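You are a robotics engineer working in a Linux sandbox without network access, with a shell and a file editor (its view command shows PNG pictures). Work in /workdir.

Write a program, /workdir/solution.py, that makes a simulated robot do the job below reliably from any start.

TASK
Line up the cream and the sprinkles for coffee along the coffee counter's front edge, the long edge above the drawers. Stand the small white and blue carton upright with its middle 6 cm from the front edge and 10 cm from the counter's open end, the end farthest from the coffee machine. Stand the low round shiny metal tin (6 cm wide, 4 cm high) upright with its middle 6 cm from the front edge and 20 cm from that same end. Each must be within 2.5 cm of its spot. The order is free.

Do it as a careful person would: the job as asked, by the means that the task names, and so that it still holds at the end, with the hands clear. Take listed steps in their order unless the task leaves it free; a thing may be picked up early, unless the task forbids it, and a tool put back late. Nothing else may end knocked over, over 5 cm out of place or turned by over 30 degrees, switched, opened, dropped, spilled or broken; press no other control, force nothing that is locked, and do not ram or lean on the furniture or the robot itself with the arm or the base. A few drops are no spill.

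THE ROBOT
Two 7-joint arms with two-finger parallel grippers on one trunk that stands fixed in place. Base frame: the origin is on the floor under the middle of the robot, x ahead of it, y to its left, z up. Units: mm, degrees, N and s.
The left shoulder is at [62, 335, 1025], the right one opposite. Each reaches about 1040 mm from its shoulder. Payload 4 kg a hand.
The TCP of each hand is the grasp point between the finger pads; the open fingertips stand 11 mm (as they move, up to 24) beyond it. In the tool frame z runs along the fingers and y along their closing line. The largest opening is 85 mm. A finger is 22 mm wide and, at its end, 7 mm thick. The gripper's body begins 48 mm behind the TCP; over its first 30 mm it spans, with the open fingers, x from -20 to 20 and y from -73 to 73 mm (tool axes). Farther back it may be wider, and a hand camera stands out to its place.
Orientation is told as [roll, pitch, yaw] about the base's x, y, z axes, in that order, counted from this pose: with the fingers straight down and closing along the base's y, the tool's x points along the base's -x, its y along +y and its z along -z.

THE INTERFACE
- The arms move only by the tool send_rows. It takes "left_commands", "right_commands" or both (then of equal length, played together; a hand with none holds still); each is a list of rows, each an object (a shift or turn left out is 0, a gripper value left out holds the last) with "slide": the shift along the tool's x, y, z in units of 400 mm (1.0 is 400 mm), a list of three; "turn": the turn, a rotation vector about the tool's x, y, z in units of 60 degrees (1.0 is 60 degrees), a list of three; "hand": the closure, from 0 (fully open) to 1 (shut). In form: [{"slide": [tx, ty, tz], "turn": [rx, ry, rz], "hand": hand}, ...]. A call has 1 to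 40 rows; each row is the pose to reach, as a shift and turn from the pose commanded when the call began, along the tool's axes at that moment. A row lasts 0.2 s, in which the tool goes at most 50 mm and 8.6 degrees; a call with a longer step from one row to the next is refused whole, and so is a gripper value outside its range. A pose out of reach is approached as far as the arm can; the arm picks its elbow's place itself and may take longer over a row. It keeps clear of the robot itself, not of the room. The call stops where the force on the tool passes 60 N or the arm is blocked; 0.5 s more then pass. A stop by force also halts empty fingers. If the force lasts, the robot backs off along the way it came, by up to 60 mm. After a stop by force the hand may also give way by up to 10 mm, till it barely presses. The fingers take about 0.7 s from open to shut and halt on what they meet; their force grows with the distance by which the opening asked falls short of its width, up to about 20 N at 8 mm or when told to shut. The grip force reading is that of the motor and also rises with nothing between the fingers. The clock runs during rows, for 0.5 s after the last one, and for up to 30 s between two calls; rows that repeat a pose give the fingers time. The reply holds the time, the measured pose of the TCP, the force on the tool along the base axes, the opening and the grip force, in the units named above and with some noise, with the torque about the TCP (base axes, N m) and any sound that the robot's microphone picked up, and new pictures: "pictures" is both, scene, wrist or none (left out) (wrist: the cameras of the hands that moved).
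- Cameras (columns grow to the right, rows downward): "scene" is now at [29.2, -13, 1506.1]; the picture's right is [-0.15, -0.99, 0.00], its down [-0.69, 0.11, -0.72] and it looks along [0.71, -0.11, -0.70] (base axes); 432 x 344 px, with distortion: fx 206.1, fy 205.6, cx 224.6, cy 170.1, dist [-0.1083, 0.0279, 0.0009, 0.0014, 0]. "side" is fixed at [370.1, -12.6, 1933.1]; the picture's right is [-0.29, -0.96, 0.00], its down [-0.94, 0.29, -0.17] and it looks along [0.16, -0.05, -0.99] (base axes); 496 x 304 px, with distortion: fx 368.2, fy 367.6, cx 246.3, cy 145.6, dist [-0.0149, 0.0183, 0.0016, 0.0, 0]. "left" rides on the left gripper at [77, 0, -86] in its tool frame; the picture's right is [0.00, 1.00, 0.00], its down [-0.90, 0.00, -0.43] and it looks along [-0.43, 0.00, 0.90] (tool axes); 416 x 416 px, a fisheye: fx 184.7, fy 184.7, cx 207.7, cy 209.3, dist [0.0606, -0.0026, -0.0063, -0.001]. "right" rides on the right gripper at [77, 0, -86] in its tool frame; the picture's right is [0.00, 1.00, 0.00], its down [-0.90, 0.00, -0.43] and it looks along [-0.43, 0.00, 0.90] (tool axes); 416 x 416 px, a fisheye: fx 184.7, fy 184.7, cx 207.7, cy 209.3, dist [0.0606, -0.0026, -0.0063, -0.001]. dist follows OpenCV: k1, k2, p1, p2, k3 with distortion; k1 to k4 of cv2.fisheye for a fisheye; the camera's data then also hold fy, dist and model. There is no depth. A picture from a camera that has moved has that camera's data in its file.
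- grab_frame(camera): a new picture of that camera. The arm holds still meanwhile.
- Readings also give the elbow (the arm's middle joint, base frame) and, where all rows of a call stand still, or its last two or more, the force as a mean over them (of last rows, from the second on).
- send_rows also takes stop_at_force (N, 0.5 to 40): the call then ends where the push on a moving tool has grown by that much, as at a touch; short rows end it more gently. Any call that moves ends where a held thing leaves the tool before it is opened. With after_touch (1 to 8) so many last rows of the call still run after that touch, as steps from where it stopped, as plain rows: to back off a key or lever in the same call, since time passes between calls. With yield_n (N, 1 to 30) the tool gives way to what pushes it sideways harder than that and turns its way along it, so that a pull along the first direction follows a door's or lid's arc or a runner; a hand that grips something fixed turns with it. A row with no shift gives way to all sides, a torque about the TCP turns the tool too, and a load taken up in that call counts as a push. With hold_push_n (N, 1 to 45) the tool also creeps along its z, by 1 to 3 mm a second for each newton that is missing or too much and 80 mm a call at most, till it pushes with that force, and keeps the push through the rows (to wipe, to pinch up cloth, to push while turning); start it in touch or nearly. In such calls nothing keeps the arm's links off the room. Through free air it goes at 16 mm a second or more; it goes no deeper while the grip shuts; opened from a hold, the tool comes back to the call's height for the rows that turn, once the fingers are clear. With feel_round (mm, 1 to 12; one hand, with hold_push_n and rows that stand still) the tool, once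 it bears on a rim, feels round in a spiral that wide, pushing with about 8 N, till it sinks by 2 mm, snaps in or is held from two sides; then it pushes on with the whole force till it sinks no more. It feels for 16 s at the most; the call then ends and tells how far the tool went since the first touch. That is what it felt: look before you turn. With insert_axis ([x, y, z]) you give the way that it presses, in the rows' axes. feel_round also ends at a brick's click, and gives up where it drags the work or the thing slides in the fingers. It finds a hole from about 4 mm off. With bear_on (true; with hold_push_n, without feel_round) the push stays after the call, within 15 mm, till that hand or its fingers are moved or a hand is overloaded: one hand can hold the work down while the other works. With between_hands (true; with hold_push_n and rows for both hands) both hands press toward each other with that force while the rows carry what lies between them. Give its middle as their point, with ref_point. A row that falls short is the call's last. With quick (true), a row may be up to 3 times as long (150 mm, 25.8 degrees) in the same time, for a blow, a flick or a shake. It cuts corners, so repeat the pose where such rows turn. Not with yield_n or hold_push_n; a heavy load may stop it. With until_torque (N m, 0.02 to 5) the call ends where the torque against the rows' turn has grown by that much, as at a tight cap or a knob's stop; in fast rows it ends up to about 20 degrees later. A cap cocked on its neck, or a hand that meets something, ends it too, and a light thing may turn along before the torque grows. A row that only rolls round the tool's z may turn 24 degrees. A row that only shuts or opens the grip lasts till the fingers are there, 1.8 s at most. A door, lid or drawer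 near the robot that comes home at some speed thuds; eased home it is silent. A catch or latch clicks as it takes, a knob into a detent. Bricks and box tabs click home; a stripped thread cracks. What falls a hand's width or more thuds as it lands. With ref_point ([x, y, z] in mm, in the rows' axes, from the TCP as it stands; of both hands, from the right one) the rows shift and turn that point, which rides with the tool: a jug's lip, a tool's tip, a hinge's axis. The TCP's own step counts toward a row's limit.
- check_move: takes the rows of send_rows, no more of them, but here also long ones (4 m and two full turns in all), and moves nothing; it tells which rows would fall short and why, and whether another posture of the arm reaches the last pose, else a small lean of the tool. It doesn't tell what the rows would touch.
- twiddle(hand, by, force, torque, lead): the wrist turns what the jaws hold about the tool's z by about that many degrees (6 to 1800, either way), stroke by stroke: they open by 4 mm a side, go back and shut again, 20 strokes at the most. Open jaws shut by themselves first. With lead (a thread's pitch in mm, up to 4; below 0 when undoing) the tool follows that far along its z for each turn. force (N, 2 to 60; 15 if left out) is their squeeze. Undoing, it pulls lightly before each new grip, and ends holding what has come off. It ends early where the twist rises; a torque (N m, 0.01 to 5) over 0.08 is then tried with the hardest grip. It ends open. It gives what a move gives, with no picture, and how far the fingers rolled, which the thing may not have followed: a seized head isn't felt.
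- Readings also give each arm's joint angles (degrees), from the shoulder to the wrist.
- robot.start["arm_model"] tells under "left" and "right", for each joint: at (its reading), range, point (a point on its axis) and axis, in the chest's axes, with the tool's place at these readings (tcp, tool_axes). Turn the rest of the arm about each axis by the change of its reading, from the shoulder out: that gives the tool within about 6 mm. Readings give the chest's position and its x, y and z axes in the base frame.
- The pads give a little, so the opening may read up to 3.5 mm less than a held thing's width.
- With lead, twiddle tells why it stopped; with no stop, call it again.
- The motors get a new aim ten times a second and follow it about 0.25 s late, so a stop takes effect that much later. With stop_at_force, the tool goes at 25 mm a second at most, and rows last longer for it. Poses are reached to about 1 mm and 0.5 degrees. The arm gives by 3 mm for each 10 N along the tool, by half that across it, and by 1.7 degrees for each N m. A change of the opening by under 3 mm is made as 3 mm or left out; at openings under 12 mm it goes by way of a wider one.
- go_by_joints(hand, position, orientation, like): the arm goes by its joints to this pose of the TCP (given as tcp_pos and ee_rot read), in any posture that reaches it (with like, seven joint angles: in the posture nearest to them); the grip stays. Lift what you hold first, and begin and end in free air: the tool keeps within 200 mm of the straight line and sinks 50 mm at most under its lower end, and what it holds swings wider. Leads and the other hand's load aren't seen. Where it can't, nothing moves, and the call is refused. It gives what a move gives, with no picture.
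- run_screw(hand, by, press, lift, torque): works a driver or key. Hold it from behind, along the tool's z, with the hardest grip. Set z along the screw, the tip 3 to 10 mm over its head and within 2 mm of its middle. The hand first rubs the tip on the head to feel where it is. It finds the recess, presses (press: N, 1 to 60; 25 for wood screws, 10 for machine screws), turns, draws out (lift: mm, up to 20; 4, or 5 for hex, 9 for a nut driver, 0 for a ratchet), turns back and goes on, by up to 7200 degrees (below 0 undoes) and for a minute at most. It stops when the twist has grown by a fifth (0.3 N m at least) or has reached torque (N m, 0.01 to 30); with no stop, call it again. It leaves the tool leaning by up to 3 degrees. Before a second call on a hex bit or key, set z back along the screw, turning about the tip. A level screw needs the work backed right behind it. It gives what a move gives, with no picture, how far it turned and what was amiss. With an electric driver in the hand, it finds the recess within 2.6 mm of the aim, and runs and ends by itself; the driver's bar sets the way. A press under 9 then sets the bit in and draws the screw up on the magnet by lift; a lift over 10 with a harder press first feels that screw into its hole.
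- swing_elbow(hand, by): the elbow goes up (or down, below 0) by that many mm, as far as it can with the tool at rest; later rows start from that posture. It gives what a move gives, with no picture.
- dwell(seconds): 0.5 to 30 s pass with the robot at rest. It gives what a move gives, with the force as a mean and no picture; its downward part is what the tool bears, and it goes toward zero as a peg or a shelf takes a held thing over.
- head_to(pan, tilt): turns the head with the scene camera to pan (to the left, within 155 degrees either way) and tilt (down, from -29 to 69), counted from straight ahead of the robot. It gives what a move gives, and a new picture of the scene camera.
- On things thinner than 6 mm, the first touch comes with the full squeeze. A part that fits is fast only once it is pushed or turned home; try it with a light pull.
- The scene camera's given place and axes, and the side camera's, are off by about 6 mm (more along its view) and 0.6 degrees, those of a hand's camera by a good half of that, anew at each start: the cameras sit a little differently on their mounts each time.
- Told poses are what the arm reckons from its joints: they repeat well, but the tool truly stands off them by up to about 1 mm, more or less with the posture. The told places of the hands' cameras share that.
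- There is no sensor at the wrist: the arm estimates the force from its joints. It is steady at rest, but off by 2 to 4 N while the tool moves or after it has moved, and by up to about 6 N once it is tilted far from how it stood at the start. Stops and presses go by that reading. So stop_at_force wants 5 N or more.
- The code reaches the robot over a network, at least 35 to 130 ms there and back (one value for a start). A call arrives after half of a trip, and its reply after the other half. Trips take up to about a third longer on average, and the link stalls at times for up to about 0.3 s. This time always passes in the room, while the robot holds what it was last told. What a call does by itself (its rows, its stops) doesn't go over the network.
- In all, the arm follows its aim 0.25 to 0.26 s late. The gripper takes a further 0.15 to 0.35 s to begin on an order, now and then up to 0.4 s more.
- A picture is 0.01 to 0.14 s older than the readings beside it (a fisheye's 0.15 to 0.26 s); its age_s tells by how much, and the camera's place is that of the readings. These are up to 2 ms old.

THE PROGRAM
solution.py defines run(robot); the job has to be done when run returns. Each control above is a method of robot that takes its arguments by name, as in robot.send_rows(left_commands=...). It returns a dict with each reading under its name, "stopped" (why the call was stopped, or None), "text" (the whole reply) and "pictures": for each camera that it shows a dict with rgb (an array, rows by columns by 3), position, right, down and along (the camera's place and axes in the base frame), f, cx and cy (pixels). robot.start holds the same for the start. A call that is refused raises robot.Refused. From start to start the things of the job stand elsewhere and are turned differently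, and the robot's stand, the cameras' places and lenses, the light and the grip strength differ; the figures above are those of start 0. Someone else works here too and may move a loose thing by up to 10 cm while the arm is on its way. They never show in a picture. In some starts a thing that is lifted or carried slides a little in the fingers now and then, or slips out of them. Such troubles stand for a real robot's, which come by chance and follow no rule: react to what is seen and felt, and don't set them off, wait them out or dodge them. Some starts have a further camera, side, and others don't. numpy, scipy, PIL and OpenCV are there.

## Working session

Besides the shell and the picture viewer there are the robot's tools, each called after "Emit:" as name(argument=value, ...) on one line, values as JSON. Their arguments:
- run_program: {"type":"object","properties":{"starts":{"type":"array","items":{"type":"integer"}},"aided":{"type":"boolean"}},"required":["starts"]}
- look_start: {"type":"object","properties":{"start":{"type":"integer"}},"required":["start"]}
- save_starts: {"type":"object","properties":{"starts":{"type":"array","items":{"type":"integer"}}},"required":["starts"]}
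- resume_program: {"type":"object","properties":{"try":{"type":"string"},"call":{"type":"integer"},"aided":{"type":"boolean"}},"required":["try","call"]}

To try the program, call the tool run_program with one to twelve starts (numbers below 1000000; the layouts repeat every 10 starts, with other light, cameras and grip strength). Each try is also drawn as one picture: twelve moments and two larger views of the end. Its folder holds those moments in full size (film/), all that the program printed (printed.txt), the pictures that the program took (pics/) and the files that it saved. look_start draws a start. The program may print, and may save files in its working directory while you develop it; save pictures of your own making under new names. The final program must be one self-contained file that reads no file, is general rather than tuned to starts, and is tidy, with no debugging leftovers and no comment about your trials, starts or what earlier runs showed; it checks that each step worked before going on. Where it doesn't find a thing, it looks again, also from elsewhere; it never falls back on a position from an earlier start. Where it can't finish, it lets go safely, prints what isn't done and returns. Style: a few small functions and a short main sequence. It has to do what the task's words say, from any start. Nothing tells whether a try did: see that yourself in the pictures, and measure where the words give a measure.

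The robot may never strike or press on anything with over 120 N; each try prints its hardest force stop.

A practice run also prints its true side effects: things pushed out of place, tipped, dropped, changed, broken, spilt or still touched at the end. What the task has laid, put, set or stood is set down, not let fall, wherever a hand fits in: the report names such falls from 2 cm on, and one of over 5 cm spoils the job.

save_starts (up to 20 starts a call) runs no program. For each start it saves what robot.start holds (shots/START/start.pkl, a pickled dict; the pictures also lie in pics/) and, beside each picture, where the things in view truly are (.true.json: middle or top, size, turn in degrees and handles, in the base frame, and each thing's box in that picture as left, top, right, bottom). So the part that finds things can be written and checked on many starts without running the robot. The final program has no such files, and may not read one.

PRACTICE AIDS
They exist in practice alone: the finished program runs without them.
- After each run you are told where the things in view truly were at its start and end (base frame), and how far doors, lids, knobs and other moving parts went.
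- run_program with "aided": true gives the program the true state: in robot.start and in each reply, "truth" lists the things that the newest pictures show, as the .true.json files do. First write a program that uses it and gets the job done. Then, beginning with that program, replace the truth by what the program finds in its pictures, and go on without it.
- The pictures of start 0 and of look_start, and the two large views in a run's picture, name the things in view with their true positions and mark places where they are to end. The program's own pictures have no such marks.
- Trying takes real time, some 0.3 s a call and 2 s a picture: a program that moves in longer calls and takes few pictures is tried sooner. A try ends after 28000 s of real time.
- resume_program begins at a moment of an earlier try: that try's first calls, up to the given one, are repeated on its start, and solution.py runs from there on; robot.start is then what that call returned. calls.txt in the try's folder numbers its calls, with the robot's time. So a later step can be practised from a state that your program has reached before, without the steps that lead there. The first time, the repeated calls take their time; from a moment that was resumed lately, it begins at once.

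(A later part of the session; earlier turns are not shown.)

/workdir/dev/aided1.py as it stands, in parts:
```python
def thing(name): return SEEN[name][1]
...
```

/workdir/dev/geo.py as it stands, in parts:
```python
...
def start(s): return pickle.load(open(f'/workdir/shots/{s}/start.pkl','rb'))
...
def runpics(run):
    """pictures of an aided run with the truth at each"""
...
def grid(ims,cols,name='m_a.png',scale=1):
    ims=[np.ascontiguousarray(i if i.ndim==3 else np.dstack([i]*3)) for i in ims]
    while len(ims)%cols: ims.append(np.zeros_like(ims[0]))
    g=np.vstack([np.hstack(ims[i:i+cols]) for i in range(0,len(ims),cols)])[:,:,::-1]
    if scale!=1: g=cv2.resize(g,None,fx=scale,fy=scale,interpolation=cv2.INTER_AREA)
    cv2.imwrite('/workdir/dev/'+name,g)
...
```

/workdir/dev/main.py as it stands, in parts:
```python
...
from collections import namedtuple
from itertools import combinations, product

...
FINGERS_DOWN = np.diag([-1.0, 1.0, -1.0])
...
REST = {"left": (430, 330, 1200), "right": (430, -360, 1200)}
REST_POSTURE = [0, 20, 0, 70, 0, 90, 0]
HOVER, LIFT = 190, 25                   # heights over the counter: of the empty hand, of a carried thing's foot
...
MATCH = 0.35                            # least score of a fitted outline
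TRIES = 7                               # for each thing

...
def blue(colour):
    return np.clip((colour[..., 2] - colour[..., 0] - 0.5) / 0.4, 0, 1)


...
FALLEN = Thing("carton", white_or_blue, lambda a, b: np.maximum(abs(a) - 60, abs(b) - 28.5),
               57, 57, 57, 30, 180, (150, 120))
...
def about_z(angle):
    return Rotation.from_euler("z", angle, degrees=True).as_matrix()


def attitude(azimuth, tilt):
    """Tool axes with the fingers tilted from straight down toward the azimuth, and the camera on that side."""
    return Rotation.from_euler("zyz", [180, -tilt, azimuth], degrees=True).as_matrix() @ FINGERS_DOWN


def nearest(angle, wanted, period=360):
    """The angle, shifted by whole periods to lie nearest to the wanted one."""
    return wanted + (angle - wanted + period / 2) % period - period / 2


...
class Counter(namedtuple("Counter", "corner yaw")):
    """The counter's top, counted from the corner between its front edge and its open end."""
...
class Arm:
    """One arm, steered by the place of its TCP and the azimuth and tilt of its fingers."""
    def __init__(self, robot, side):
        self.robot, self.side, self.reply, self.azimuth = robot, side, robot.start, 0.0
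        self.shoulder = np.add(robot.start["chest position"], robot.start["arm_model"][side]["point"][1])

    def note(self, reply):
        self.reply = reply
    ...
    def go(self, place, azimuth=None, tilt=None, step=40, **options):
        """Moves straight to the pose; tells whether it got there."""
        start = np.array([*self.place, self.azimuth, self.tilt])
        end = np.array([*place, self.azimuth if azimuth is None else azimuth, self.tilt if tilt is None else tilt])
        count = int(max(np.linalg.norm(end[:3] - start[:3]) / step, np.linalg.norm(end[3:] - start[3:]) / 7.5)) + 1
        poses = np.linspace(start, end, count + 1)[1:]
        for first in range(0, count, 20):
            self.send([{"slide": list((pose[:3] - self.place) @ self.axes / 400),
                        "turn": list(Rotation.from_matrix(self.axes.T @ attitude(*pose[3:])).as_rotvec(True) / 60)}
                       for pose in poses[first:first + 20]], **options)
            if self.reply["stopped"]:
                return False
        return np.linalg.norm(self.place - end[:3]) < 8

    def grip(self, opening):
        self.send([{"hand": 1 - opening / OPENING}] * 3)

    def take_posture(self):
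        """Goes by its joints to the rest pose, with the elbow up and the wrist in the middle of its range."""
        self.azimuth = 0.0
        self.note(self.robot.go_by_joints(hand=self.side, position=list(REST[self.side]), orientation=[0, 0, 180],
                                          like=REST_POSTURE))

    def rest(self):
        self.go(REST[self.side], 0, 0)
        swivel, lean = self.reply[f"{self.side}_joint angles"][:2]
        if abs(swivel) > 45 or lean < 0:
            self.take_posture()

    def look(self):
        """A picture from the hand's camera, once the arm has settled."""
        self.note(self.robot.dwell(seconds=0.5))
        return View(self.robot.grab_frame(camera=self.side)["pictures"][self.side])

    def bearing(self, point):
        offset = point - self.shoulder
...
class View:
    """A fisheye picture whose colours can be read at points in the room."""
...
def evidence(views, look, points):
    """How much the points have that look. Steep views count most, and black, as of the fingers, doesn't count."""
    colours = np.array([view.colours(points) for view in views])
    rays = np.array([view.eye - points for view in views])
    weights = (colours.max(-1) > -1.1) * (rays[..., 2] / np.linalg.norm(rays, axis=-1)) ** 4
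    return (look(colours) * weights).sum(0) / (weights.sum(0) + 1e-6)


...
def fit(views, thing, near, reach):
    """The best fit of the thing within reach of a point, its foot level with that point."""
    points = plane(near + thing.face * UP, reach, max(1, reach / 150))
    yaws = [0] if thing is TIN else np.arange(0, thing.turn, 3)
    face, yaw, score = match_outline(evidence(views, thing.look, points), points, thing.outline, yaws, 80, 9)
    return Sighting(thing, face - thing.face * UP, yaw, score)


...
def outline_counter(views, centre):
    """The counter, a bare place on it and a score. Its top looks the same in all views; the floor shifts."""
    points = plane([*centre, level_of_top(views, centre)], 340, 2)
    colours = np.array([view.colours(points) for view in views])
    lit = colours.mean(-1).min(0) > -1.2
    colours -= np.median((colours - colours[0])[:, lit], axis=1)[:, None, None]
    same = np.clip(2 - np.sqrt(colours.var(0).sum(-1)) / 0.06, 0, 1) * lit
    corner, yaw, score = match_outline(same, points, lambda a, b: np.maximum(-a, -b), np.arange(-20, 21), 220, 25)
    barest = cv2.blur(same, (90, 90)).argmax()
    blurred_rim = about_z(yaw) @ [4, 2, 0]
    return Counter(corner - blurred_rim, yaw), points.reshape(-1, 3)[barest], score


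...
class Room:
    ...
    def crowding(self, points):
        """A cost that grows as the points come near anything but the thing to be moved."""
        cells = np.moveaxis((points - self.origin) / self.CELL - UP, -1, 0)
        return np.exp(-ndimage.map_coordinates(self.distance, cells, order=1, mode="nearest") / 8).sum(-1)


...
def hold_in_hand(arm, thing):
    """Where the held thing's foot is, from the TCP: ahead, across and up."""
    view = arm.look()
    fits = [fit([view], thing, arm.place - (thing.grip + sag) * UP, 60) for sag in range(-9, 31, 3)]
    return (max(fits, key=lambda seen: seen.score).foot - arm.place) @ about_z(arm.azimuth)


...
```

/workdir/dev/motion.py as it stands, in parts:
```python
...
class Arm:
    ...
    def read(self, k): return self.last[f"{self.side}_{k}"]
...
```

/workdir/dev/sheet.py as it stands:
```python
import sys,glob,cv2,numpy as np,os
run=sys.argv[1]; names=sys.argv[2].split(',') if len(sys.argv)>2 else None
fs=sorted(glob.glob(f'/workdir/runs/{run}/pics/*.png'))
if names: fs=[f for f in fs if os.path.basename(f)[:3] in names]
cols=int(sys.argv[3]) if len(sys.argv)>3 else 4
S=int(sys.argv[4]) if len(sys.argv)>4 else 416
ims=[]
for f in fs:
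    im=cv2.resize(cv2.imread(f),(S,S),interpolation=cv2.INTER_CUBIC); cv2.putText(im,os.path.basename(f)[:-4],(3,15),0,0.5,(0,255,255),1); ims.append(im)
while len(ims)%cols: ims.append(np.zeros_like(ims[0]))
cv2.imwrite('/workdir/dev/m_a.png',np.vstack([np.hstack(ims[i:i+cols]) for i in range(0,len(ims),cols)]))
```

```bash
cd /workdir && for s in 42 47 49 51 46; do grep -E "carton:([0-9]|1[0-9]|2[0-3]) " runs/008_start$s/log.txt | cut -c1-125 | head -4; echo; done; grep -E "^(19|2[0-6])[0-9] send l" runs/008_start43/log.txt | cut -c1-110 | awk 'NR%2==0' | tail -14; python3 - <<'EOF'
import pickle
s=pickle.load(open('/workdir/shots/0/start.pkl','rb'))
print(s['arm_model']['left']['range']); print(s['arm_model']['left']['point'])
EOF
grep -n "hold_in\|send r" runs/008_start48/log.txt | sed -n 14,34p | cut -c1-100; ls runs/008_start48/pics | head -40 | tr '\n' ' '
```

```text
235 send l [406.0, -66.3, 946.3] j [25, 23, -27, 106, 10, 28, 4] el [211, 266, 1413] carton:11 w 61.2 F [-1.6, 1.1, -0.3] t 2
236 send l [406.0, -66.3, 946.3] j [25, 23, -27, 106, 10, 28, 4] el [211, 266, 1413] carton:11 w 85.2 F [-1.6, 0.6, -1.1] t 2

282 send l [505.8, -166.4, 971.5] j [38, 40, -20, 68, 18, 55, -14] el [275, 168, 1348] carton:22 w 60.8 F [-1.7, -1.0, 0.2] t
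285 send l [506.1, -166.2, 950.4] j [38, 41, -19, 70, 19, 51, -15] el [278, 164, 1344] carton:9 w 60.8 F [-0.2, -0.3, 0.8] t 
286 send l [506.1, -166.2, 950.4] j [38, 41, -19, 70, 19, 51, -15] el [278, 164, 1344] carton:9 w 85.2 F [-0.2, -0.3, 0.6] t 

311 send r [460.3, -62.9, 947.3] j [55, 41, 20, 72, 6, 85, -129] el [223, -104, 1340] carton:12 w 60.8 F [1.7, 1.6, 2.4] t 39
312 send r [460.3, -62.9, 947.3] j [55, 41, 20, 72, 6, 85, -129] el [223, -104, 1340] carton:12 w 85.1 F [1.7, 1.8, 1.8] t 39

16 send r [543.9, -64.2, 957.0] j [23, 38, -10, 70, 7, 73, -33] el [297, -234, 1359] carton:6 w 85.3 F [0.4, -0.3, 1.9] t 33.
17 send r [543.7, -64.6, 930.6] j [23, 39, -10, 73, 7, 69, -34] el [303, -232, 1354] carton:6 w 85.3 F [-0.4, 0.7, 2.8] t 36.
18 send r [543.7, -64.3, 930.6] j [23, 39, -10, 73, 7, 69, -34] el [303, -232, 1354] carton:6 w 85.3 F [-0.4, 0.4, 2.4] t 37.

182 send l [534.2, -106.2, 971.3] j [10, 34, -39, 102, 46, 9, -23] el [288, 296, 1377] carton:22 w 60.7 F [0.6, 0.2, -1.3] t 

195 send l [801.8, 154.8, 947.5] j [36, 61, 12, 49, 48, 65, -96] el [360, 116, 1228] tray:28 w 85.3 F [0.0, 2.
201 send l [801.2, 155.6, 972.0] j [36, 60, 12, 46, 48, 67, -93] el [358, 120, 1236] tray:40 w 60.9 F [0.2, 1.
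207 send l [787.0, 108.5, 972.6] j [40, 54, 11, 59, 52, 56, -95] el [327, 115, 1270] tray:38 w 60.9 F [0.2, 3.
213 send l [768.3, 67.0, 972.2] j [43, 50, 12, 69, 57, 46, -96] el [299, 115, 1296] tray:39 w 60.9 F [-1.0, 3.
219 send l [743.4, 26.9, 972.6] j [45, 45, 11, 78, 64, 37, -99] el [276, 121, 1319] tray:43 w 60.9 F [-0.1, 2.
225 send l [713.7, -9.1, 971.8] j [48, 42, 13, 86, 73, 27, -103] el [251, 124, 1338] tray:43 w 60.9 F [-0.7, 3
231 send l [678.6, -43.9, 973.3] j [53, 38, 17, 94, 86, 17, -113] el [224, 125, 1353] tray:49 w 60.9 F [-0.3, 
237 send l [637.7, -75.1, 972.5] j [50, 35, 10, 100, 114, 14, -132] el [220, 149, 1369] tray:55 w 60.9 F [-1.1
243 send l [592.0, -104.6, 972.3] j [39, 32, -6, 105, 134, 17, -140] el [238, 192, 1380] tray:75 w 60.9 F [-1.
249 send l [541.6, -130.6, 972.6] j [32, 31, -18, 109, 148, 17, -144] el [248, 221, 1385] carton:58 w 60.9 F [
255 send l [484.3, -153.4, 972.0] j [21, 33, -34, 113, 152, 19, -137] el [272, 254, 1381] carton:28 w 60.9 F [
261 send l [455.1, -165.8, 947.8] j [16, 39, -44, 116, 155, 23, -132] el [311, 264, 1356] carton:31 w 60.9 F [
263 send l [431.7, -129.5, 1110.8] j [20, 11, -30, 109, 144, -9, -134] el [136, 310, 1438] carton:74 w 85.3 F 
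[[-175.0, 175.0], [-126.0, 126.0], [-175.0, 175.0], [2.0, 145.0], [-175.0, 175.0], [-117.0, 117.0], [-175.0, 175.0]]
[[60.0, 330.0, -128.4], [62.4, 334.8, 0.0], [96.3, 324.9, 207.5], [123.3, 304.3, 415.2], [279.4, 172.6, 457.2], [360.7, 108.0, 478.4], [360.3, 108.2, 310.9]]
23:40 send r [430.6, -358.4, 1199.8] j [-6, 9, -2, 68, 0, 103, 4] el [125, -343, 1440] counter:216 w
27:41 send r [586.2, -54.0, 1110.0] j [25, 26, -11, 65, 14, 71, -28] el [228, -257, 1404] box:107 w 
28:44 send r [583.4, -53.4, 1088.6] j [24, 26, -13, 69, 15, 68, -30] el [231, -261, 1403] box:91 w 8
29:47 send r [590.9, -52.0, 1014.9] j [24, 29, -12, 78, 17, 56, -32] el [246, -253, 1394] box:76 w 8
31:50 send r [590.8, -52.4, 1014.9] j [24, 29, -12, 78, 17, 56, -32] el [246, -252, 1394] box:76 w 5
33:>> hold_in_hand [-8.0, 12.0, -125.0] true [  2.  -0. -28.] tilt 0
35:53 send r [590.4, -51.8, 1039.5] j [24, 28, -12, 75, 16, 60, -31] el [241, -256, 1397] box:76 w 5
36:>> hold_in_hand [-1.0, -2.0, -89.0] true [  2.   0. -28.] tilt 0
38:56 send r [591.4, -51.9, 1014.8] j [24, 29, -12, 78, 17, 56, -32] el [247, -252, 1393] box:75 w 5
41:57 send r [591.4, -51.9, 1014.8] j [24, 29, -12, 78, 17, 56, -32] el [248, -252, 1393] box:75 w 8
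42:58 send r [582.4, -54.2, 1108.8] j [24, 26, -12, 66, 15, 71, -28] el [227, -260, 1405] box:106 w 
43:59 send r [429.7, -361.1, 1198.6] j [-8, 9, -3, 69, 0, 102, 5] el [121, -344, 1441] counter:217 w
48:70 send r [415.2, -252.1, 1169.9] j [4, 4, -10, 80, 2, 91, -14] el [87, -334, 1445] carton:168 w 
49:73 send r [573.9, -221.9, 1169.1] j [8, 12, -10, 75, 10, 69, -19] el [148, -324, 1436] carton:95 
50:76 send r [483.7, -22.1, 1169.8] j [33, 22, -16, 59, 17, 89, -46] el [193, -251, 1416] carton:96 
51:79 send r [431.2, -358.5, 1199.2] j [-6, 9, -2, 68, 0, 103, 4] el [125, -343, 1440] counter:216 w
55:80 send r [585.6, -53.2, 1110.8] j [24, 26, -13, 64, 15, 72, -28] el [232, -259, 1402] box:108 w 
56:83 send r [583.9, -54.4, 1087.2] j [24, 26, -13, 70, 15, 67, -29] el [229, -262, 1404] box:89 w 8
57:86 send r [592.1, -52.4, 1014.7] j [24, 29, -12, 78, 17, 56, -32] el [248, -252, 1393] box:75 w 8
59:89 send r [591.6, -52.0, 1014.7] j [24, 29, -12, 77, 17, 57, -32] el [249, -252, 1392] box:75 w 5
62:>> hold_in_hand [-1.0, -1.0, -89.0] true [  2.  -0. -28.] tilt 0
000_left.json 000_left.png 000_right.json 000_right.png 000_scene.json 000_scene.png 000_side.json 000_side.png 007_right.json 007_right.png 011_right.json 011_right.png 014_right.json 014_right.png 018_right.json 018_right.png 030_left.json 030_left.png 033_left.json 033_left.png 037_left.json 037_left.png 042_right.json 042_right.png 045_right.json 045_right.png 049_right.json 049_right.png 054_right.json 054_right.png 057_right.json 057_right.png 061_right.json 061_right.png 064_right.json 064_right.png 068_right.json 068_right.png 077_left.json 077_left.png 
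```

```bash
cd /workdir/dev && cat > e6.py <<'EOF'
from geo import *
import main as M
ims=[]
for r in ('008_start48','008_start50','008_start49'):
    P=runpics(r); k=0
    for p in P:
        for th,n in ((M.CARTON,'double cream carton'),):
            t=p['truth'][n]; foot=np.array([*t['centre'][:2],t['foot_top_z'][0]])
            d=foot+[0,0,th.face]-p['position']
            if np.linalg.norm(d)<100:
                k+=1
                if k in (1,2,3,8):
                    v=M.View(p)
                    print(r,p['name'],[round(M.fit([v],th,foot-[0,0,s],60).score,2) for s in range(-12,37,6)])
                    m=np.uint8(M.blue(v.image)*(v.image.max(-1)>-1.1)*255)
                    ims.append(np.vstack([p['rgb'],np.dstack([m]*3)]))
grid(ims,6,scale=0.55)
EOF
python3 e6.py
```

```text
008_start48 061_right [0.62, 0.77, 0.65, 0.41, 0.35, 0.41, 0.45, 0.46, 0.47]
008_start48 064_right [0.43, 0.47, 0.39, 0.38, 0.41, 0.43, 0.45, 0.47, 0.49]
008_start48 068_right [0.42, 0.45, 0.39, 0.37, 0.41, 0.42, 0.43, 0.44, 0.47]
008_start48 121_right [0.39, 0.43, 0.4, 0.38, 0.39, 0.4, 0.42, 0.43, 0.44]
008_start50 061_right [0.56, 0.77, 0.78, 0.54, 0.36, 0.36, 0.41, 0.47, 0.48]
008_start50 064_right [0.45, 0.54, 0.53, 0.46, 0.37, 0.38, 0.44, 0.49, 0.51]
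008_start50 068_right [0.44, 0.54, 0.54, 0.48, 0.38, 0.39, 0.43, 0.48, 0.51]
008_start50 125_right [0.45, 0.55, 0.54, 0.47, 0.39, 0.38, 0.44, 0.48, 0.5]
008_start49 061_right [0.49, 0.65, 0.64, 0.4, 0.29, 0.32, 0.36, 0.41, 0.44]
008_start49 064_right [0.41, 0.52, 0.52, 0.38, 0.32, 0.36, 0.39, 0.4, 0.42]
008_start49 068_right [0.39, 0.49, 0.49, 0.4, 0.33, 0.35, 0.38, 0.4, 0.41]
008_start49 085_right [0.34, 0.41, 0.41, 0.36, 0.33, 0.34, 0.34, 0.35, 0.37]
```

View /workdir/dev/m_a.png

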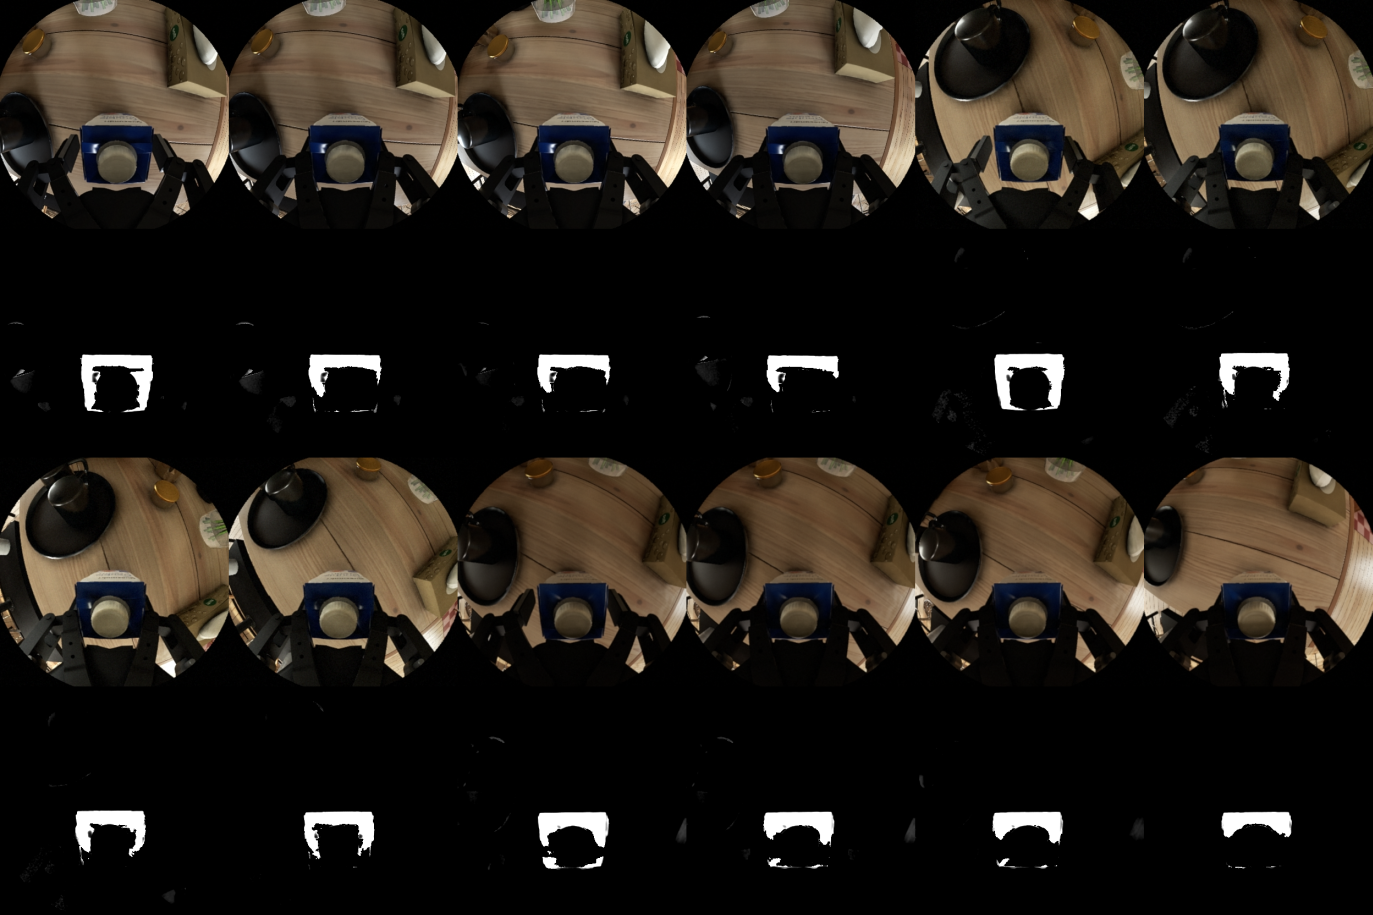

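```bash
cd /workdir/dev && cat > e7.py <<'EOF'
from geo import *
import main as M, sys, os
from multiprocessing import Pool
cv2.setNumThreads(1)
FL=float(sys.argv[1])
def evidence(views, look, points):
    colours = np.array([view.colours(points) for view in views])
    rays = np.array([view.eye - points for view in views])
    weights = ((colours.max(-1) > -1.1)+FL) * (rays[..., 2] / np.linalg.norm(rays, axis=-1)) ** 4
    return (look(colours) * weights).sum(0) / (weights.sum(0) + 1e-6)
M.evidence=evidence
def job(r):
    P=runpics(r); out=''
    for th,n in ((M.CARTON,'double cream carton'),(M.TIN,'sprinkles tin')):
        E=[]
        for p in P:
            t=p['truth'][n]; foot=np.array([*t['centre'][:2],t['foot_top_z'][0]])
            d=foot+[0,0,th.face]-p['position']
            if np.linalg.norm(d)<135 and d@p['along']/np.linalg.norm(d)>0.85:
                v=M.View(p)
                F=[M.fit([v],th,foot-[0,0,s],60) for s in range(-12,34,3)]
                b=max(F,key=lambda f:f.score); E.append([*(b.foot-foot),b.score])
        E=np.array(E); dev=np.linalg.norm(E[:,:3]-np.median(E[:,:3],0),axis=1)
        out+=f" | {th.name} n{len(E)} dz {np.median(E[:,2]):.0f} dev {np.sort(dev)[-3:].round()} sc {E[:,3].min():.2f}"
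    return r+out
if __name__=='__main__':
    with Pool(os.cpu_count()) as p:
        for l in p.map(job,[f'008_start{s}' for s in range(42,52)]+['007_start41']): print(l)
EOF
nproc; time python3 e7.py 0.01
```

```text
2
008_start42 | carton n16 dz -9 dev [3. 3. 3.] sc 0.77 | tin n26 dz -6 dev [5. 5. 5.] sc 0.94
008_start43 | carton n19 dz -6 dev [3. 3. 3.] sc 0.82 | tin n22 dz -3 dev [4. 5. 6.] sc 0.92
008_start44 | carton n12 dz -3 dev [1. 1. 3.] sc 0.81 | tin n25 dz -3 dev [3. 4. 4.] sc 0.97
008_start45 | carton n13 dz 3 dev [3. 4. 4.] sc 0.82 | tin n22 dz 0 dev [2. 2. 4.] sc 0.96
008_start46 | carton n15 dz 3 dev [1. 2. 3.] sc 0.88 | tin n22 dz 3 dev [2. 2. 4.] sc 0.96
008_start47 | carton n15 dz -3 dev [1. 1. 1.] sc 0.76 | tin n24 dz -6 dev [4. 4. 4.] sc 0.92
008_start48 | carton n27 dz 6 dev [3. 3. 4.] sc 0.79 | tin n22 dz -9 dev [3. 3. 4.] sc 0.96
008_start49 | carton n15 dz 3 dev [1. 1. 1.] sc 0.80 | tin n32 dz 0 dev [6. 6. 6.] sc 0.94
008_start50 | carton n23 dz 3 dev [4. 4. 4.] sc 0.79 | tin n25 dz -6 dev [7. 7. 8.] sc 0.91
008_start51 | carton n16 dz -9 dev [1. 2. 2.] sc 0.86 | tin n22 dz -3 dev [1. 1. 2.] sc 0.97
007_start41 | carton n13 dz -12 dev [1. 1. 1.] sc 0.83 | tin n27 dz -3 dev [3. 3. 3.] sc 0.90
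real	2m44.253s
user	5m18.138s
sys	0m0.794s
```

```bash
cd /workdir && python3 - <<'EOF'
s=open('dev/main.py').read()
s=s.replace('''    """How much the points have that look. Steep views count most, and black, as of the fingers, doesn't count."""''','''    """How much the points have that look. Steep views count most, and black, as of the fingers, hardly at all."""''')
s=s.replace('''    weights = (colours.max(-1) > -1.1) * (rays[..., 2] / np.linalg.norm(rays, axis=-1)) ** 4
''','''    weights = np.where(colours.max(-1) > -1.1, 1, 0.01) * (rays[..., 2] / np.linalg.norm(rays, axis=-1)) ** 4
''').replace("(weights.sum(0) + 1e-6)","(weights.sum(0) + 1e-9)").replace("range(-9, 31, 3)","range(-12, 37, 3)")
open('dev/main.py','w').write(s)
EOF
tail -4 runs/008_start43/calls.txt | cut -c1-200
cat dev/main.py > solution.py; cat >> solution.py <<'EOF'

def run(robot):
    a = Arm(robot, "left"); a.note(robot.dwell(seconds=0.5))
    def show(t): print(t, np.round(a.place), round(a.azimuth), round(a.tilt), np.round(a.reply["left_joint angles"]), a.reply["left_elbow"], a.reply["clock"])
    show("start")
    for place, tilt in (((430, 330, 1200), 0), ((430, 330, 1200), 25), ((430, 330, 1200), 45), ((400, 330, 1300), 60), ((450, 300, 1400), 80), ((500, 300, 1450), 100)):
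        a.go(place, 0, tilt); show("at")
        try:
            e = Rotation.from_matrix(attitude(0, tilt) @ FINGERS_DOWN).as_euler("xyz", degrees=True)
            a.note(robot.go_by_joints(hand="left", position=list(place), orientation=list(e), like=REST_POSTURE)); show("same place ok")
            a.rest(); show("rest")
            break
        except robot.Refused as r: print("refused", r)
EOF
```

```text
261 320.7 s send_rows
262 322.3 s send_rows
263 324.8 s send_rows
264 332.2 s send_rows
```

Emit:
resume_program(try="008_start43", call=264, aided=true)

```text
start 43: the program ran to its end; ended at 350 s after 8 calls; force stops 0; side effects: none; picture: runs/009_start43/film.png
truly, at the start (base frame, mm): double cream carton middle [618.0, -89.0, 986.0], turned 120.0 degrees; coffee counter top [550.0, -100.0, 920.0], turned 0.0 degrees; sprinkles tin middle [800.0, 150.0, 941.0], turned 0.0 degrees; coffee cup middle [609.0, 181.0, 970.0], turned 60.0 degrees; round tray middle [565.0, 190.0, 930.0], turned 0.0 degrees; coffee cup middle [597.0, 256.0, 970.0], turned 20.0 degrees; lid middle [618.0, -89.0, 1051.0], turned 120.0 degrees; coffee machine long key middle [676.0, 433.0, 1182.0], slid to -0.0 (shut 0.0, open 3.0); cocktail shaker cap middle [865.0, 240.0, 1122.0], turned 0.0 degrees
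truly, at the end (base frame, mm): double cream carton middle [459.0, -265.0, 986.0], turned 90.0 degrees; coffee counter top [550.0, -100.0, 920.0], turned 0.0 degrees; sprinkles tin middle [453.0, -162.0, 941.0], turned -103.0 degrees; lid middle [459.0, -265.0, 1051.0], turned 90.0 degrees; coffee machine long key middle [676.0, 433.0, 1182.0], slid to -0.0 (shut 0.0, open 3.0); coffee cup middle [597.0, 256.0, 970.0], turned 20.0 degrees; coffee cup middle [609.0, 181.0, 970.0], turned 60.0 degrees; round tray middle [565.0, 190.0, 930.0], turned 0.0 degrees; coffee machine middle [823.0, 475.0, 1085.0], turned -90.0 degrees
truly, parts that move: coffee machine long key slides from 0 (shut) to 3 (open) mm: -0 at the start, -0 to -0 on the way, -0 at the end; coffee machine espresso key slides from 0 (shut) to 3 (open) mm: -0 at the start, -0 to -0 on the way, -0 at the end; coffee machine power key slides from 0 (shut) to 3 (open) mm: -0 at the start, -0 to -0 on the way, -0 at the end; cup unit top drawer slides from 0 (shut) to 450 (open) mm: 0 at the start, 0 to 0 on the way, 0 at the end
start [ 430.  330. 1201.] 0 0 [  56.   24.   94.   70.  155. -110. -151.] [167.8, 190.1, 1407.0] 333.2
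at [ 430.  330. 1200.] 0 0 [  56.   24.   94.   70.  155. -110. -151.] [167.8, 190.1, 1407.0] 334.0
refused it found no way there; nothing moved
at [ 430.  330. 1200.] 0 25 [  93.   27.  136.   94.  144.  -86. -140.] [67.1, 131.9, 1397.2] 335.7
refused it found no way there; nothing moved
at [ 430.  330. 1200.] 0 45 [ 104.   35.  155.  112.  130.  -72. -125.] [16.9, 88.0, 1366.9] 336.9
same place ok [ 430.  331. 1200.] 0 45 [-15. -23.  -7. 112. -10.  47.  10.] [-101.0, 293.0, 1412.0] 348.0
rest [ 430.  330. 1200.] 0 0 [-12.   9. -16.  68.   3. 103.  -2.] [122.9, 349.1, 1440.0] 350.0
```

```bash
cd /workdir && python3 - <<'EOF'
s=open('dev/main.py').read()
old=s[s.index('    def take_posture(self):'):s.index('    def look(self):')]
new='''    def take_posture(self):
        """Goes by its joints to the rest pose, elbow up. A wrist that is turned over has to be raised for that."""
        for tilt in (0, 45, 60):
            if tilt:
                self.go(REST[self.side], 0, tilt)
            with suppress(self.robot.Refused):
                self.note(self.robot.go_by_joints(hand=self.side, position=list(REST[self.side]),
                                                  orientation=[0, tilt, 180], like=REST_POSTURE))
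                break
        self.azimuth = nearest(self.azimuth, 0)
        self.go(REST[self.side], 0, 0)

    def rest(self):
        self.go(REST[self.side], 0, 0)
        if np.abs(np.subtract(self.reply[f"{self.side}_joint angles"], REST_POSTURE)).max() > 45:
            self.take_posture()

'''
s=s.replace(old,new)
s=s.replace('''        self.robot, self.side, self.reply, self.azimuth = robot, side, robot.start, 0.0
''','''        self.robot, self.side, self.azimuth = robot, side, 0.0
''').replace('''robot.start["arm_model"][side]["point"][1])
''','''robot.start["arm_model"][side]["point"][1])
        self.note(robot.start)
''')
s=s.replace("from itertools import","from contextlib import suppress\nfrom itertools import")
s=s.replace("REST_POSTURE = [0, 20, 0, 70, 0, 90, 0]","REST_POSTURE = [0, 10, 0, 70, 0, 100, 0]")
s=s.replace('''    barest = cv2.blur(same, (90, 90)).argmax()
    blurred_rim = about_z(yaw) @ [4, 2, 0]
    return Counter(corner - blurred_rim, yaw), points.reshape(-1, 3)[barest], score''','''    barest = (cv2.blur(same, (90, 90)) - np.linalg.norm(points - corner, axis=-1) / 1500).argmax()
    blurred_rim = about_z(yaw) @ [4, 2, 0]
    return Counter(corner - blurred_rim, yaw), points.reshape(-1, 3)[barest] - [25, 0, 0], score''')
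s=s.replace("TRIES = 7  ","TRIES = 10 ").replace('mode="nearest") / 8)','mode="nearest") / 10)')
open('dev/main.py','w').write(s)
EOF
cd dev; python3 - <<'EOF'
from geo import *
import main as M
print(np.round(M.Rotation.from_matrix(M.attitude(0,45)@M.FINGERS_DOWN).as_euler('xyz',degrees=True)))
for r in [f'008_start{s}' for s in range(42,52)]:
    P=runpics(r); tr=P[0]['truth']; T=tr['coffee counter']['top']; c=np.array([T[0]-150,T[1]-260,920.])
    C,bare,sc=M.outline_counter([M.View(p) for p in P[:4]],(480,-200))
    print(r,'corner',np.round(C.corner-c),C.yaw,round(sc,2),'bare',np.round(bare-c))
EOF
cd ..; tail -3 runs/005_start16/calls.txt; grep TRUTH runs/005_start16/log.txt | tail -12 | grep carton; grep TRUTH runs/005_start16/log.txt | grep carton | tail -2; cat dev/main.py dev/harness.py > solution.py
```

```text
[  0.  45. 180.]
008_start42 corner [-4. -6. -3.] 0 0.88 bare [ 67. 116.  -3.]
008_start43 corner [-2. -6. -3.] 1 0.79 bare [67. 98. -3.]
008_start44 corner [ 2. -4.  0.] 0 0.77 bare [ 71. 114.   0.]
008_start45 corner [-4.  0.  3.] 0 0.89 bare [ 67. 118.   3.]
008_start46 corner [0. 0. 0.] 0 0.75 bare [ 71. 116.   0.]
008_start47 corner [-4. -6.  0.] 0 0.81 bare [ 67. 116.   0.]
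008_start48 corner [ 4. -2.  6.] 0 0.9 bare [ 75. 116.   6.]
008_start49 corner [ 0. -2.  3.] 0 0.8 bare [ 71. 122.   3.]
008_start50 corner [-2. -2.  6.] 0 0.81 bare [ 69. 120.   6.]
008_start51 corner [-4. -4. -3.] 0 0.77 bare [ 67. 116.  -3.]
49 73.6 s grab_frame
50 75.5 s send_rows
51 75.5 s grab_frame
   TRUTH double cream carton ([730.0, -41.0, 1020.0], -116.0, 0)
   TRUTH double cream carton ([597.0, -145.0, 948.0], 28.0, 91)
   TRUTH double cream carton ([597.0, -145.0, 948.0], 29.0, 91)
   TRUTH double cream carton ([597.0, -145.0, 948.0], 28.0, 91)
   TRUTH double cream carton ([597.0, -145.0, 948.0], 29.0, 91)
```

```bash
cd /workdir && sed -i 's/about_z(yaw) @ \[4, 2, 0\]/about_z(yaw) @ [3, 0, 0]/' dev/main.py && cat dev/main.py dev/harness.py > solution.py
```

```text
(no output)
```

Emit:
resume_program(try="005_start16", call=50, aided=true)

```text
start 16: the program ran to its end; ended at 667 s after 382 calls; force stops 0; side effects: cream carton tipped; picture: runs/010_start16/film.png
truly, at the start (base frame, mm): double cream carton middle [731.0, -42.0, 986.0], turned -116.0 degrees; coffee counter top [600.0, -50.0, 920.0], turned 0.0 degrees; sprinkles tin middle [850.0, 200.0, 941.0], turned 0.0 degrees; coffee cup middle [659.0, 231.0, 970.0], turned 60.0 degrees; round tray middle [615.0, 240.0, 930.0], turned 0.0 degrees; coffee cup middle [647.0, 306.0, 970.0], turned 20.0 degrees; lid middle [731.0, -42.0, 1051.0], turned -117.0 degrees
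truly, at the end (base frame, mm): double cream carton middle [597.0, -145.0, 948.0], turned 29.0 degrees; coffee counter top [600.0, -50.0, 920.0], turned 0.0 degrees; sprinkles tin middle [510.0, -109.0, 941.0], turned -51.0 degrees; coffee cup middle [647.0, 306.0, 970.0], turned 20.0 degrees; lid middle [539.0, -172.0, 947.0], turned 29.0 degrees; coffee machine long key middle [726.0, 483.0, 1182.0], slid to -0.0 (shut 0.0, open 3.0); coffee cup middle [659.0, 231.0, 970.0], turned 60.0 degrees; round tray middle [615.0, 240.0, 930.0], turned 0.0 degrees
truly, parts that move: coffee machine long key slides from 0 (shut) to 3 (open) mm: -0 at the start, -0 to -0 on the way, -0 at the end; coffee machine espresso key slides from 0 (shut) to 3 (open) mm: -0 at the start, -0 to -0 on the way, -0 at the end; coffee machine power key slides from 0 (shut) to 3 (open) mm: -0 at the start, -0 to -0 on the way, -0 at the end; cup unit top drawer slides from 0 (shut) to 450 (open) mm: 0 at the start, 0 to 0 on the way, 0 at the end
Not done: the carton was not seen standing on its spot.
```

```bash
cd /workdir && grep -E "^>>" runs/010_start16/log.txt | grep -v hold_in | cut -c1-170 | head -12; python3 dev/sheet.py 010_start16 2>&1 | head -1; ls runs/010_start16/pics/*.png | head -24 | xargs -n1 basename | tr '\n' ' '
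```

```text
>> outline_counter Counter(corner=array([ 445., -312.,  911.]), yaw=np.int64(0)) | [521.0, 30.0, 911.0] | 0.7839326858520508 
>> touch_down True 
>> find_counter Counter(corner=array([ 445. , -312. ,  920.1]), yaw=np.int64(0)) 
>> find carton(fallen) [ 603.  -146.   920.1] yaw 27 score 0.51 
>> find tin [ 513.8 -108.4  920.1] yaw 0 score 0.50 
>> point_to_cap carton(fallen) [ 603.  -146.   920.1] yaw 207 score 0.51 
>> plan right az -153 tilt -15 | [[603.0, -146.0, 950.0, -153.0, -15.0], [659.0, -169.0, 984.0, -31.0, 30.0], [595.0, -192.0, 980.0, 90.0, 75.0]] 
>> pick False 
>> find carton(fallen) [ 603.  -146.   920.1] yaw 27 score 0.50 
>> find tin [ 513.8 -108.4  920.1] yaw 0 score 0.51 
>> point_to_cap carton(fallen) [ 603.  -146.   920.1] yaw 207 score 0.50 
>> plan right az -153 tilt -15 | [[603.0, -146.0, 950.0, -153.0, -15.0], [659.0, -169.0, 984.0, -31.0, 30.0], [595.0, -192.0, 980.0, 90.0, 75.0]] 
069_right.png 073_right.png 076_right.png 080_right.png 092_left.png 095_left.png 099_left.png 104_right.png 107_right.png 111_right.png 117_right.png 120_right.png 124_right.png 132_left.png 135_left.png 139_left.png 143_right.png 146_right.png 150_right.png 156_right.png 159_right.png 162_right.png 171_left.png 174_left.png 
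```

```bash
cd /workdir && grep -A7 -m1 ">> plan" runs/010_start16/log.txt | cut -c1-190; python3 dev/sheet.py 010_start16 104,117,120,124 4 330
```

```text
>> plan right az -153 tilt -15 | [[603.0, -146.0, 950.0, -153.0, -15.0], [659.0, -169.0, 984.0, -31.0, 30.0], [595.0, -192.0, 980.0, 90.0, 75.0]] 
43 send r [584.7, -162.5, 1114.1] j [26, 23, 19, 67, -13, 78, -154] el [212, -261, 1411] box:163 w 85.2 F [-0.1, -2.0, -0.8] t 144.3 
44 send r [591.6, -152.0, 1110.4] j [30, 24, 20, 68, -12, 76, -163] el [212, -251, 1409] box:160 w 85.2 F [-1.8, -1.6, 0.4] t 145.2 
47 send r [596.6, -145.6, 1008.9] j [31, 27, 20, 81, -14, 59, -164] el [229, -236, 1399] box:156 w 85.2 F [-0.8, -2.5, 0.4] t 148.4 
50 send r [594.9, -147.1, 949.2] j [32, 30, 21, 89, -16, 49, -165] el [243, -224, 1389] carton:143 w 85.2 F [-0.6, -1.7, 0.4] t 152.9 
>> pick False 
53 send r [594.8, -147.2, 949.1] j [32, 30, 21, 89, -16, 49, -165] el [243, -224, 1389] carton:143 w 85.2 F [-0.6, -1.8, 0.4] t 155.5 
54 send r [583.9, -151.7, 1110.8] j [32, 23, 22, 69, -11, 75, -170] el [202, -248, 1412] box:172 w 85.2 F [-0.5, 0.1, -1.0] t 157.9 
```

View /workdir/dev/m_a.png

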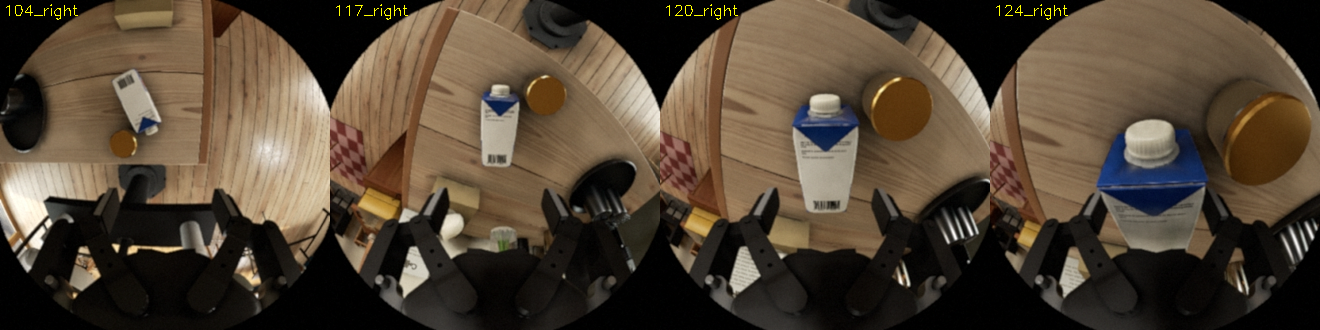

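```bash
cd /workdir && python3 - <<'EOF'
s=open('dev/main.py').read()
s=s.replace('''            return False
        seen = fit([arm.look()], thing, foot, 100)
''','''            return False
        if thing is FALLEN and height == thing.grip:
            break   # the hand now hides half of it
        seen = fit([arm.look()], thing, foot, 100)
''')
open('dev/main.py','w').write(s)
EOF
cat dev/main.py dev/harness.py > solution.py
```

```text
(no output)
```

Emit:
resume_program(try="005_start16", call=50, aided=true)

```text
start 16: the program ran to its end; ended at 345 s after 180 calls; force stops 0; side effects: none; picture: runs/011_start16/film.png
truly, at the start (base frame, mm): double cream carton middle [731.0, -42.0, 986.0], turned -116.0 degrees; coffee counter top [600.0, -50.0, 920.0], turned 0.0 degrees; sprinkles tin middle [850.0, 200.0, 941.0], turned 0.0 degrees; coffee cup middle [659.0, 231.0, 970.0], turned 60.0 degrees; round tray middle [615.0, 240.0, 930.0], turned 0.0 degrees; coffee cup middle [647.0, 306.0, 970.0], turned 20.0 degrees; lid middle [731.0, -42.0, 1051.0], turned -117.0 degrees
truly, at the end (base frame, mm): double cream carton middle [508.0, -213.0, 986.0], turned 92.0 degrees; coffee counter top [600.0, -50.0, 920.0], turned 0.0 degrees; sprinkles tin middle [510.0, -109.0, 941.0], turned -51.0 degrees; lid middle [508.0, -213.0, 1051.0], turned 92.0 degrees; coffee cup middle [647.0, 306.0, 970.0], turned 20.0 degrees; coffee machine long key middle [726.0, 483.0, 1182.0], slid to -0.0 (shut 0.0, open 3.0); coffee cup middle [659.0, 231.0, 970.0], turned 60.0 degrees; round tray middle [615.0, 240.0, 930.0], turned 0.0 degrees
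truly, parts that move: cup unit top drawer slides from 0 (shut) to 450 (open) mm: 0 at the start, 0 to 0 on the way, 0 at the end; coffee machine espresso key slides from 0 (shut) to 3 (open) mm: -0 at the start, -0 to -0 on the way, -0 at the end; coffee machine power key slides from 0 (shut) to 3 (open) mm: -0 at the start, -0 to -0 on the way, -0 at the end; coffee machine long key slides from 0 (shut) to 3 (open) mm: -0 at the start, -0 to -0 on the way, -0 at the end
The carton slipped or was held up on the way.
Done: the carton and the tin stand on their spots.
```

```bash
cd /workdir && python3 dev/rep.py 011; awk '/>> pick True/{n++} n==1' runs/011_start16/log.txt | grep -v "^>> hold" | cut -c1-135 | head -52 | awk 'NR%3==0 || /touch|stopped/' 
```

```text
== 011_start16 ["CLEAR {'cups': 136, 'carton': 82, 'tray': 33, 'machine': 116, 'box': 65, 'wad': 127}"]
   r az-153 t-15 @603,-147 ->90 True 
   r az0 t20 @595,-192 ->0 True n2 seen[-24, 0, -24] true-21 tilt0 True 
   r az0 t20 @597,-192 ->0 True n6 seen[0, 0, 0] true-1 tilt0 True
52 send r [594.4, -146.1, 974.5] j [30, 28, 19, 86, -16, 53, -159] el [237, -235, 1394] box:155 w 55.6 F [-0.7, -0.5, -4.3] t 153.8 
   TRUTH double cream carton ([641.0, -152.0, 988.0], -105.0, 73)
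55 send r [651.7, -161.0, 999.0] j [25, 48, 10, 43, 4, 91, -98] el [345, -201, 1306] box:65 w 55.6 F [-0.8, 0.1, -4.0] t 158.0 
   TRUTH double cream carton ([658.0, -169.0, 1003.0], -32.0, 46)
58 send r [657.2, -176.1, 1011.4] j [26, 24, 4, 97, 37, 30, -58] el [214, -259, 1410] box:108 w 55.6 F [0.0, -1.2, -4.5] t 162.3 
   TRUTH double cream carton ([637.0, -183.0, 1002.0], 41.0, 18)
61 send r [619.5, -189.3, 1008.7] j [-53, 88, -105, 100, 61, 42, 26] el [302, -674, 1049] box:115 w 55.6 F [0.9, -1.6, 1.7] t 168.1 
   TRUTH double cream carton ([597.0, -190.0, 987.0], 90.0, 0)
>> touch_down True 
66 send r [596.8, -234.0, 1110.5] j [-45, 90, -122, 71, 37, 79, 54] el [348, -637, 1028] box:120 w 85.2 F [0.6, -0.1, 5.5] t 175.8 
69 send r [430.4, -359.3, 1199.8] j [-4, 9, 0, 69, 0, 103, 5] el [124, -340, 1441] carton:154 w 85.2 F [0.1, -1.6, -0.4] t 185.9 
76 send l [668.3, 225.3, 1170.3] j [10, 21, -5, 65, 10, 64, -16] el [211, 310, 1417] machine:117 w 84.8 F [1.1, -1.5, 1.6] t 195.1 
83 send r [667.0, -173.1, 1171.0] j [16, 27, -4, 53, 10, 76, -20] el [247, -282, 1399] carton:97 w 85.2 F [-1.1, -0.4, -1.0] t 204.1 
>> find carton [ 595.  -192.   920.1] yaw 0 score 0.49 
90 send r [584.0, -191.4, 1110.3] j [16, 18, -3, 76, 8, 67, -20] el [186, -300, 1425] box:190 w 85.2 F [-0.4, -0.7, -0.3] t 217.2 
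   TRUTH double cream carton ([597.0, -191.0, 987.0], 89.0, 0)
```

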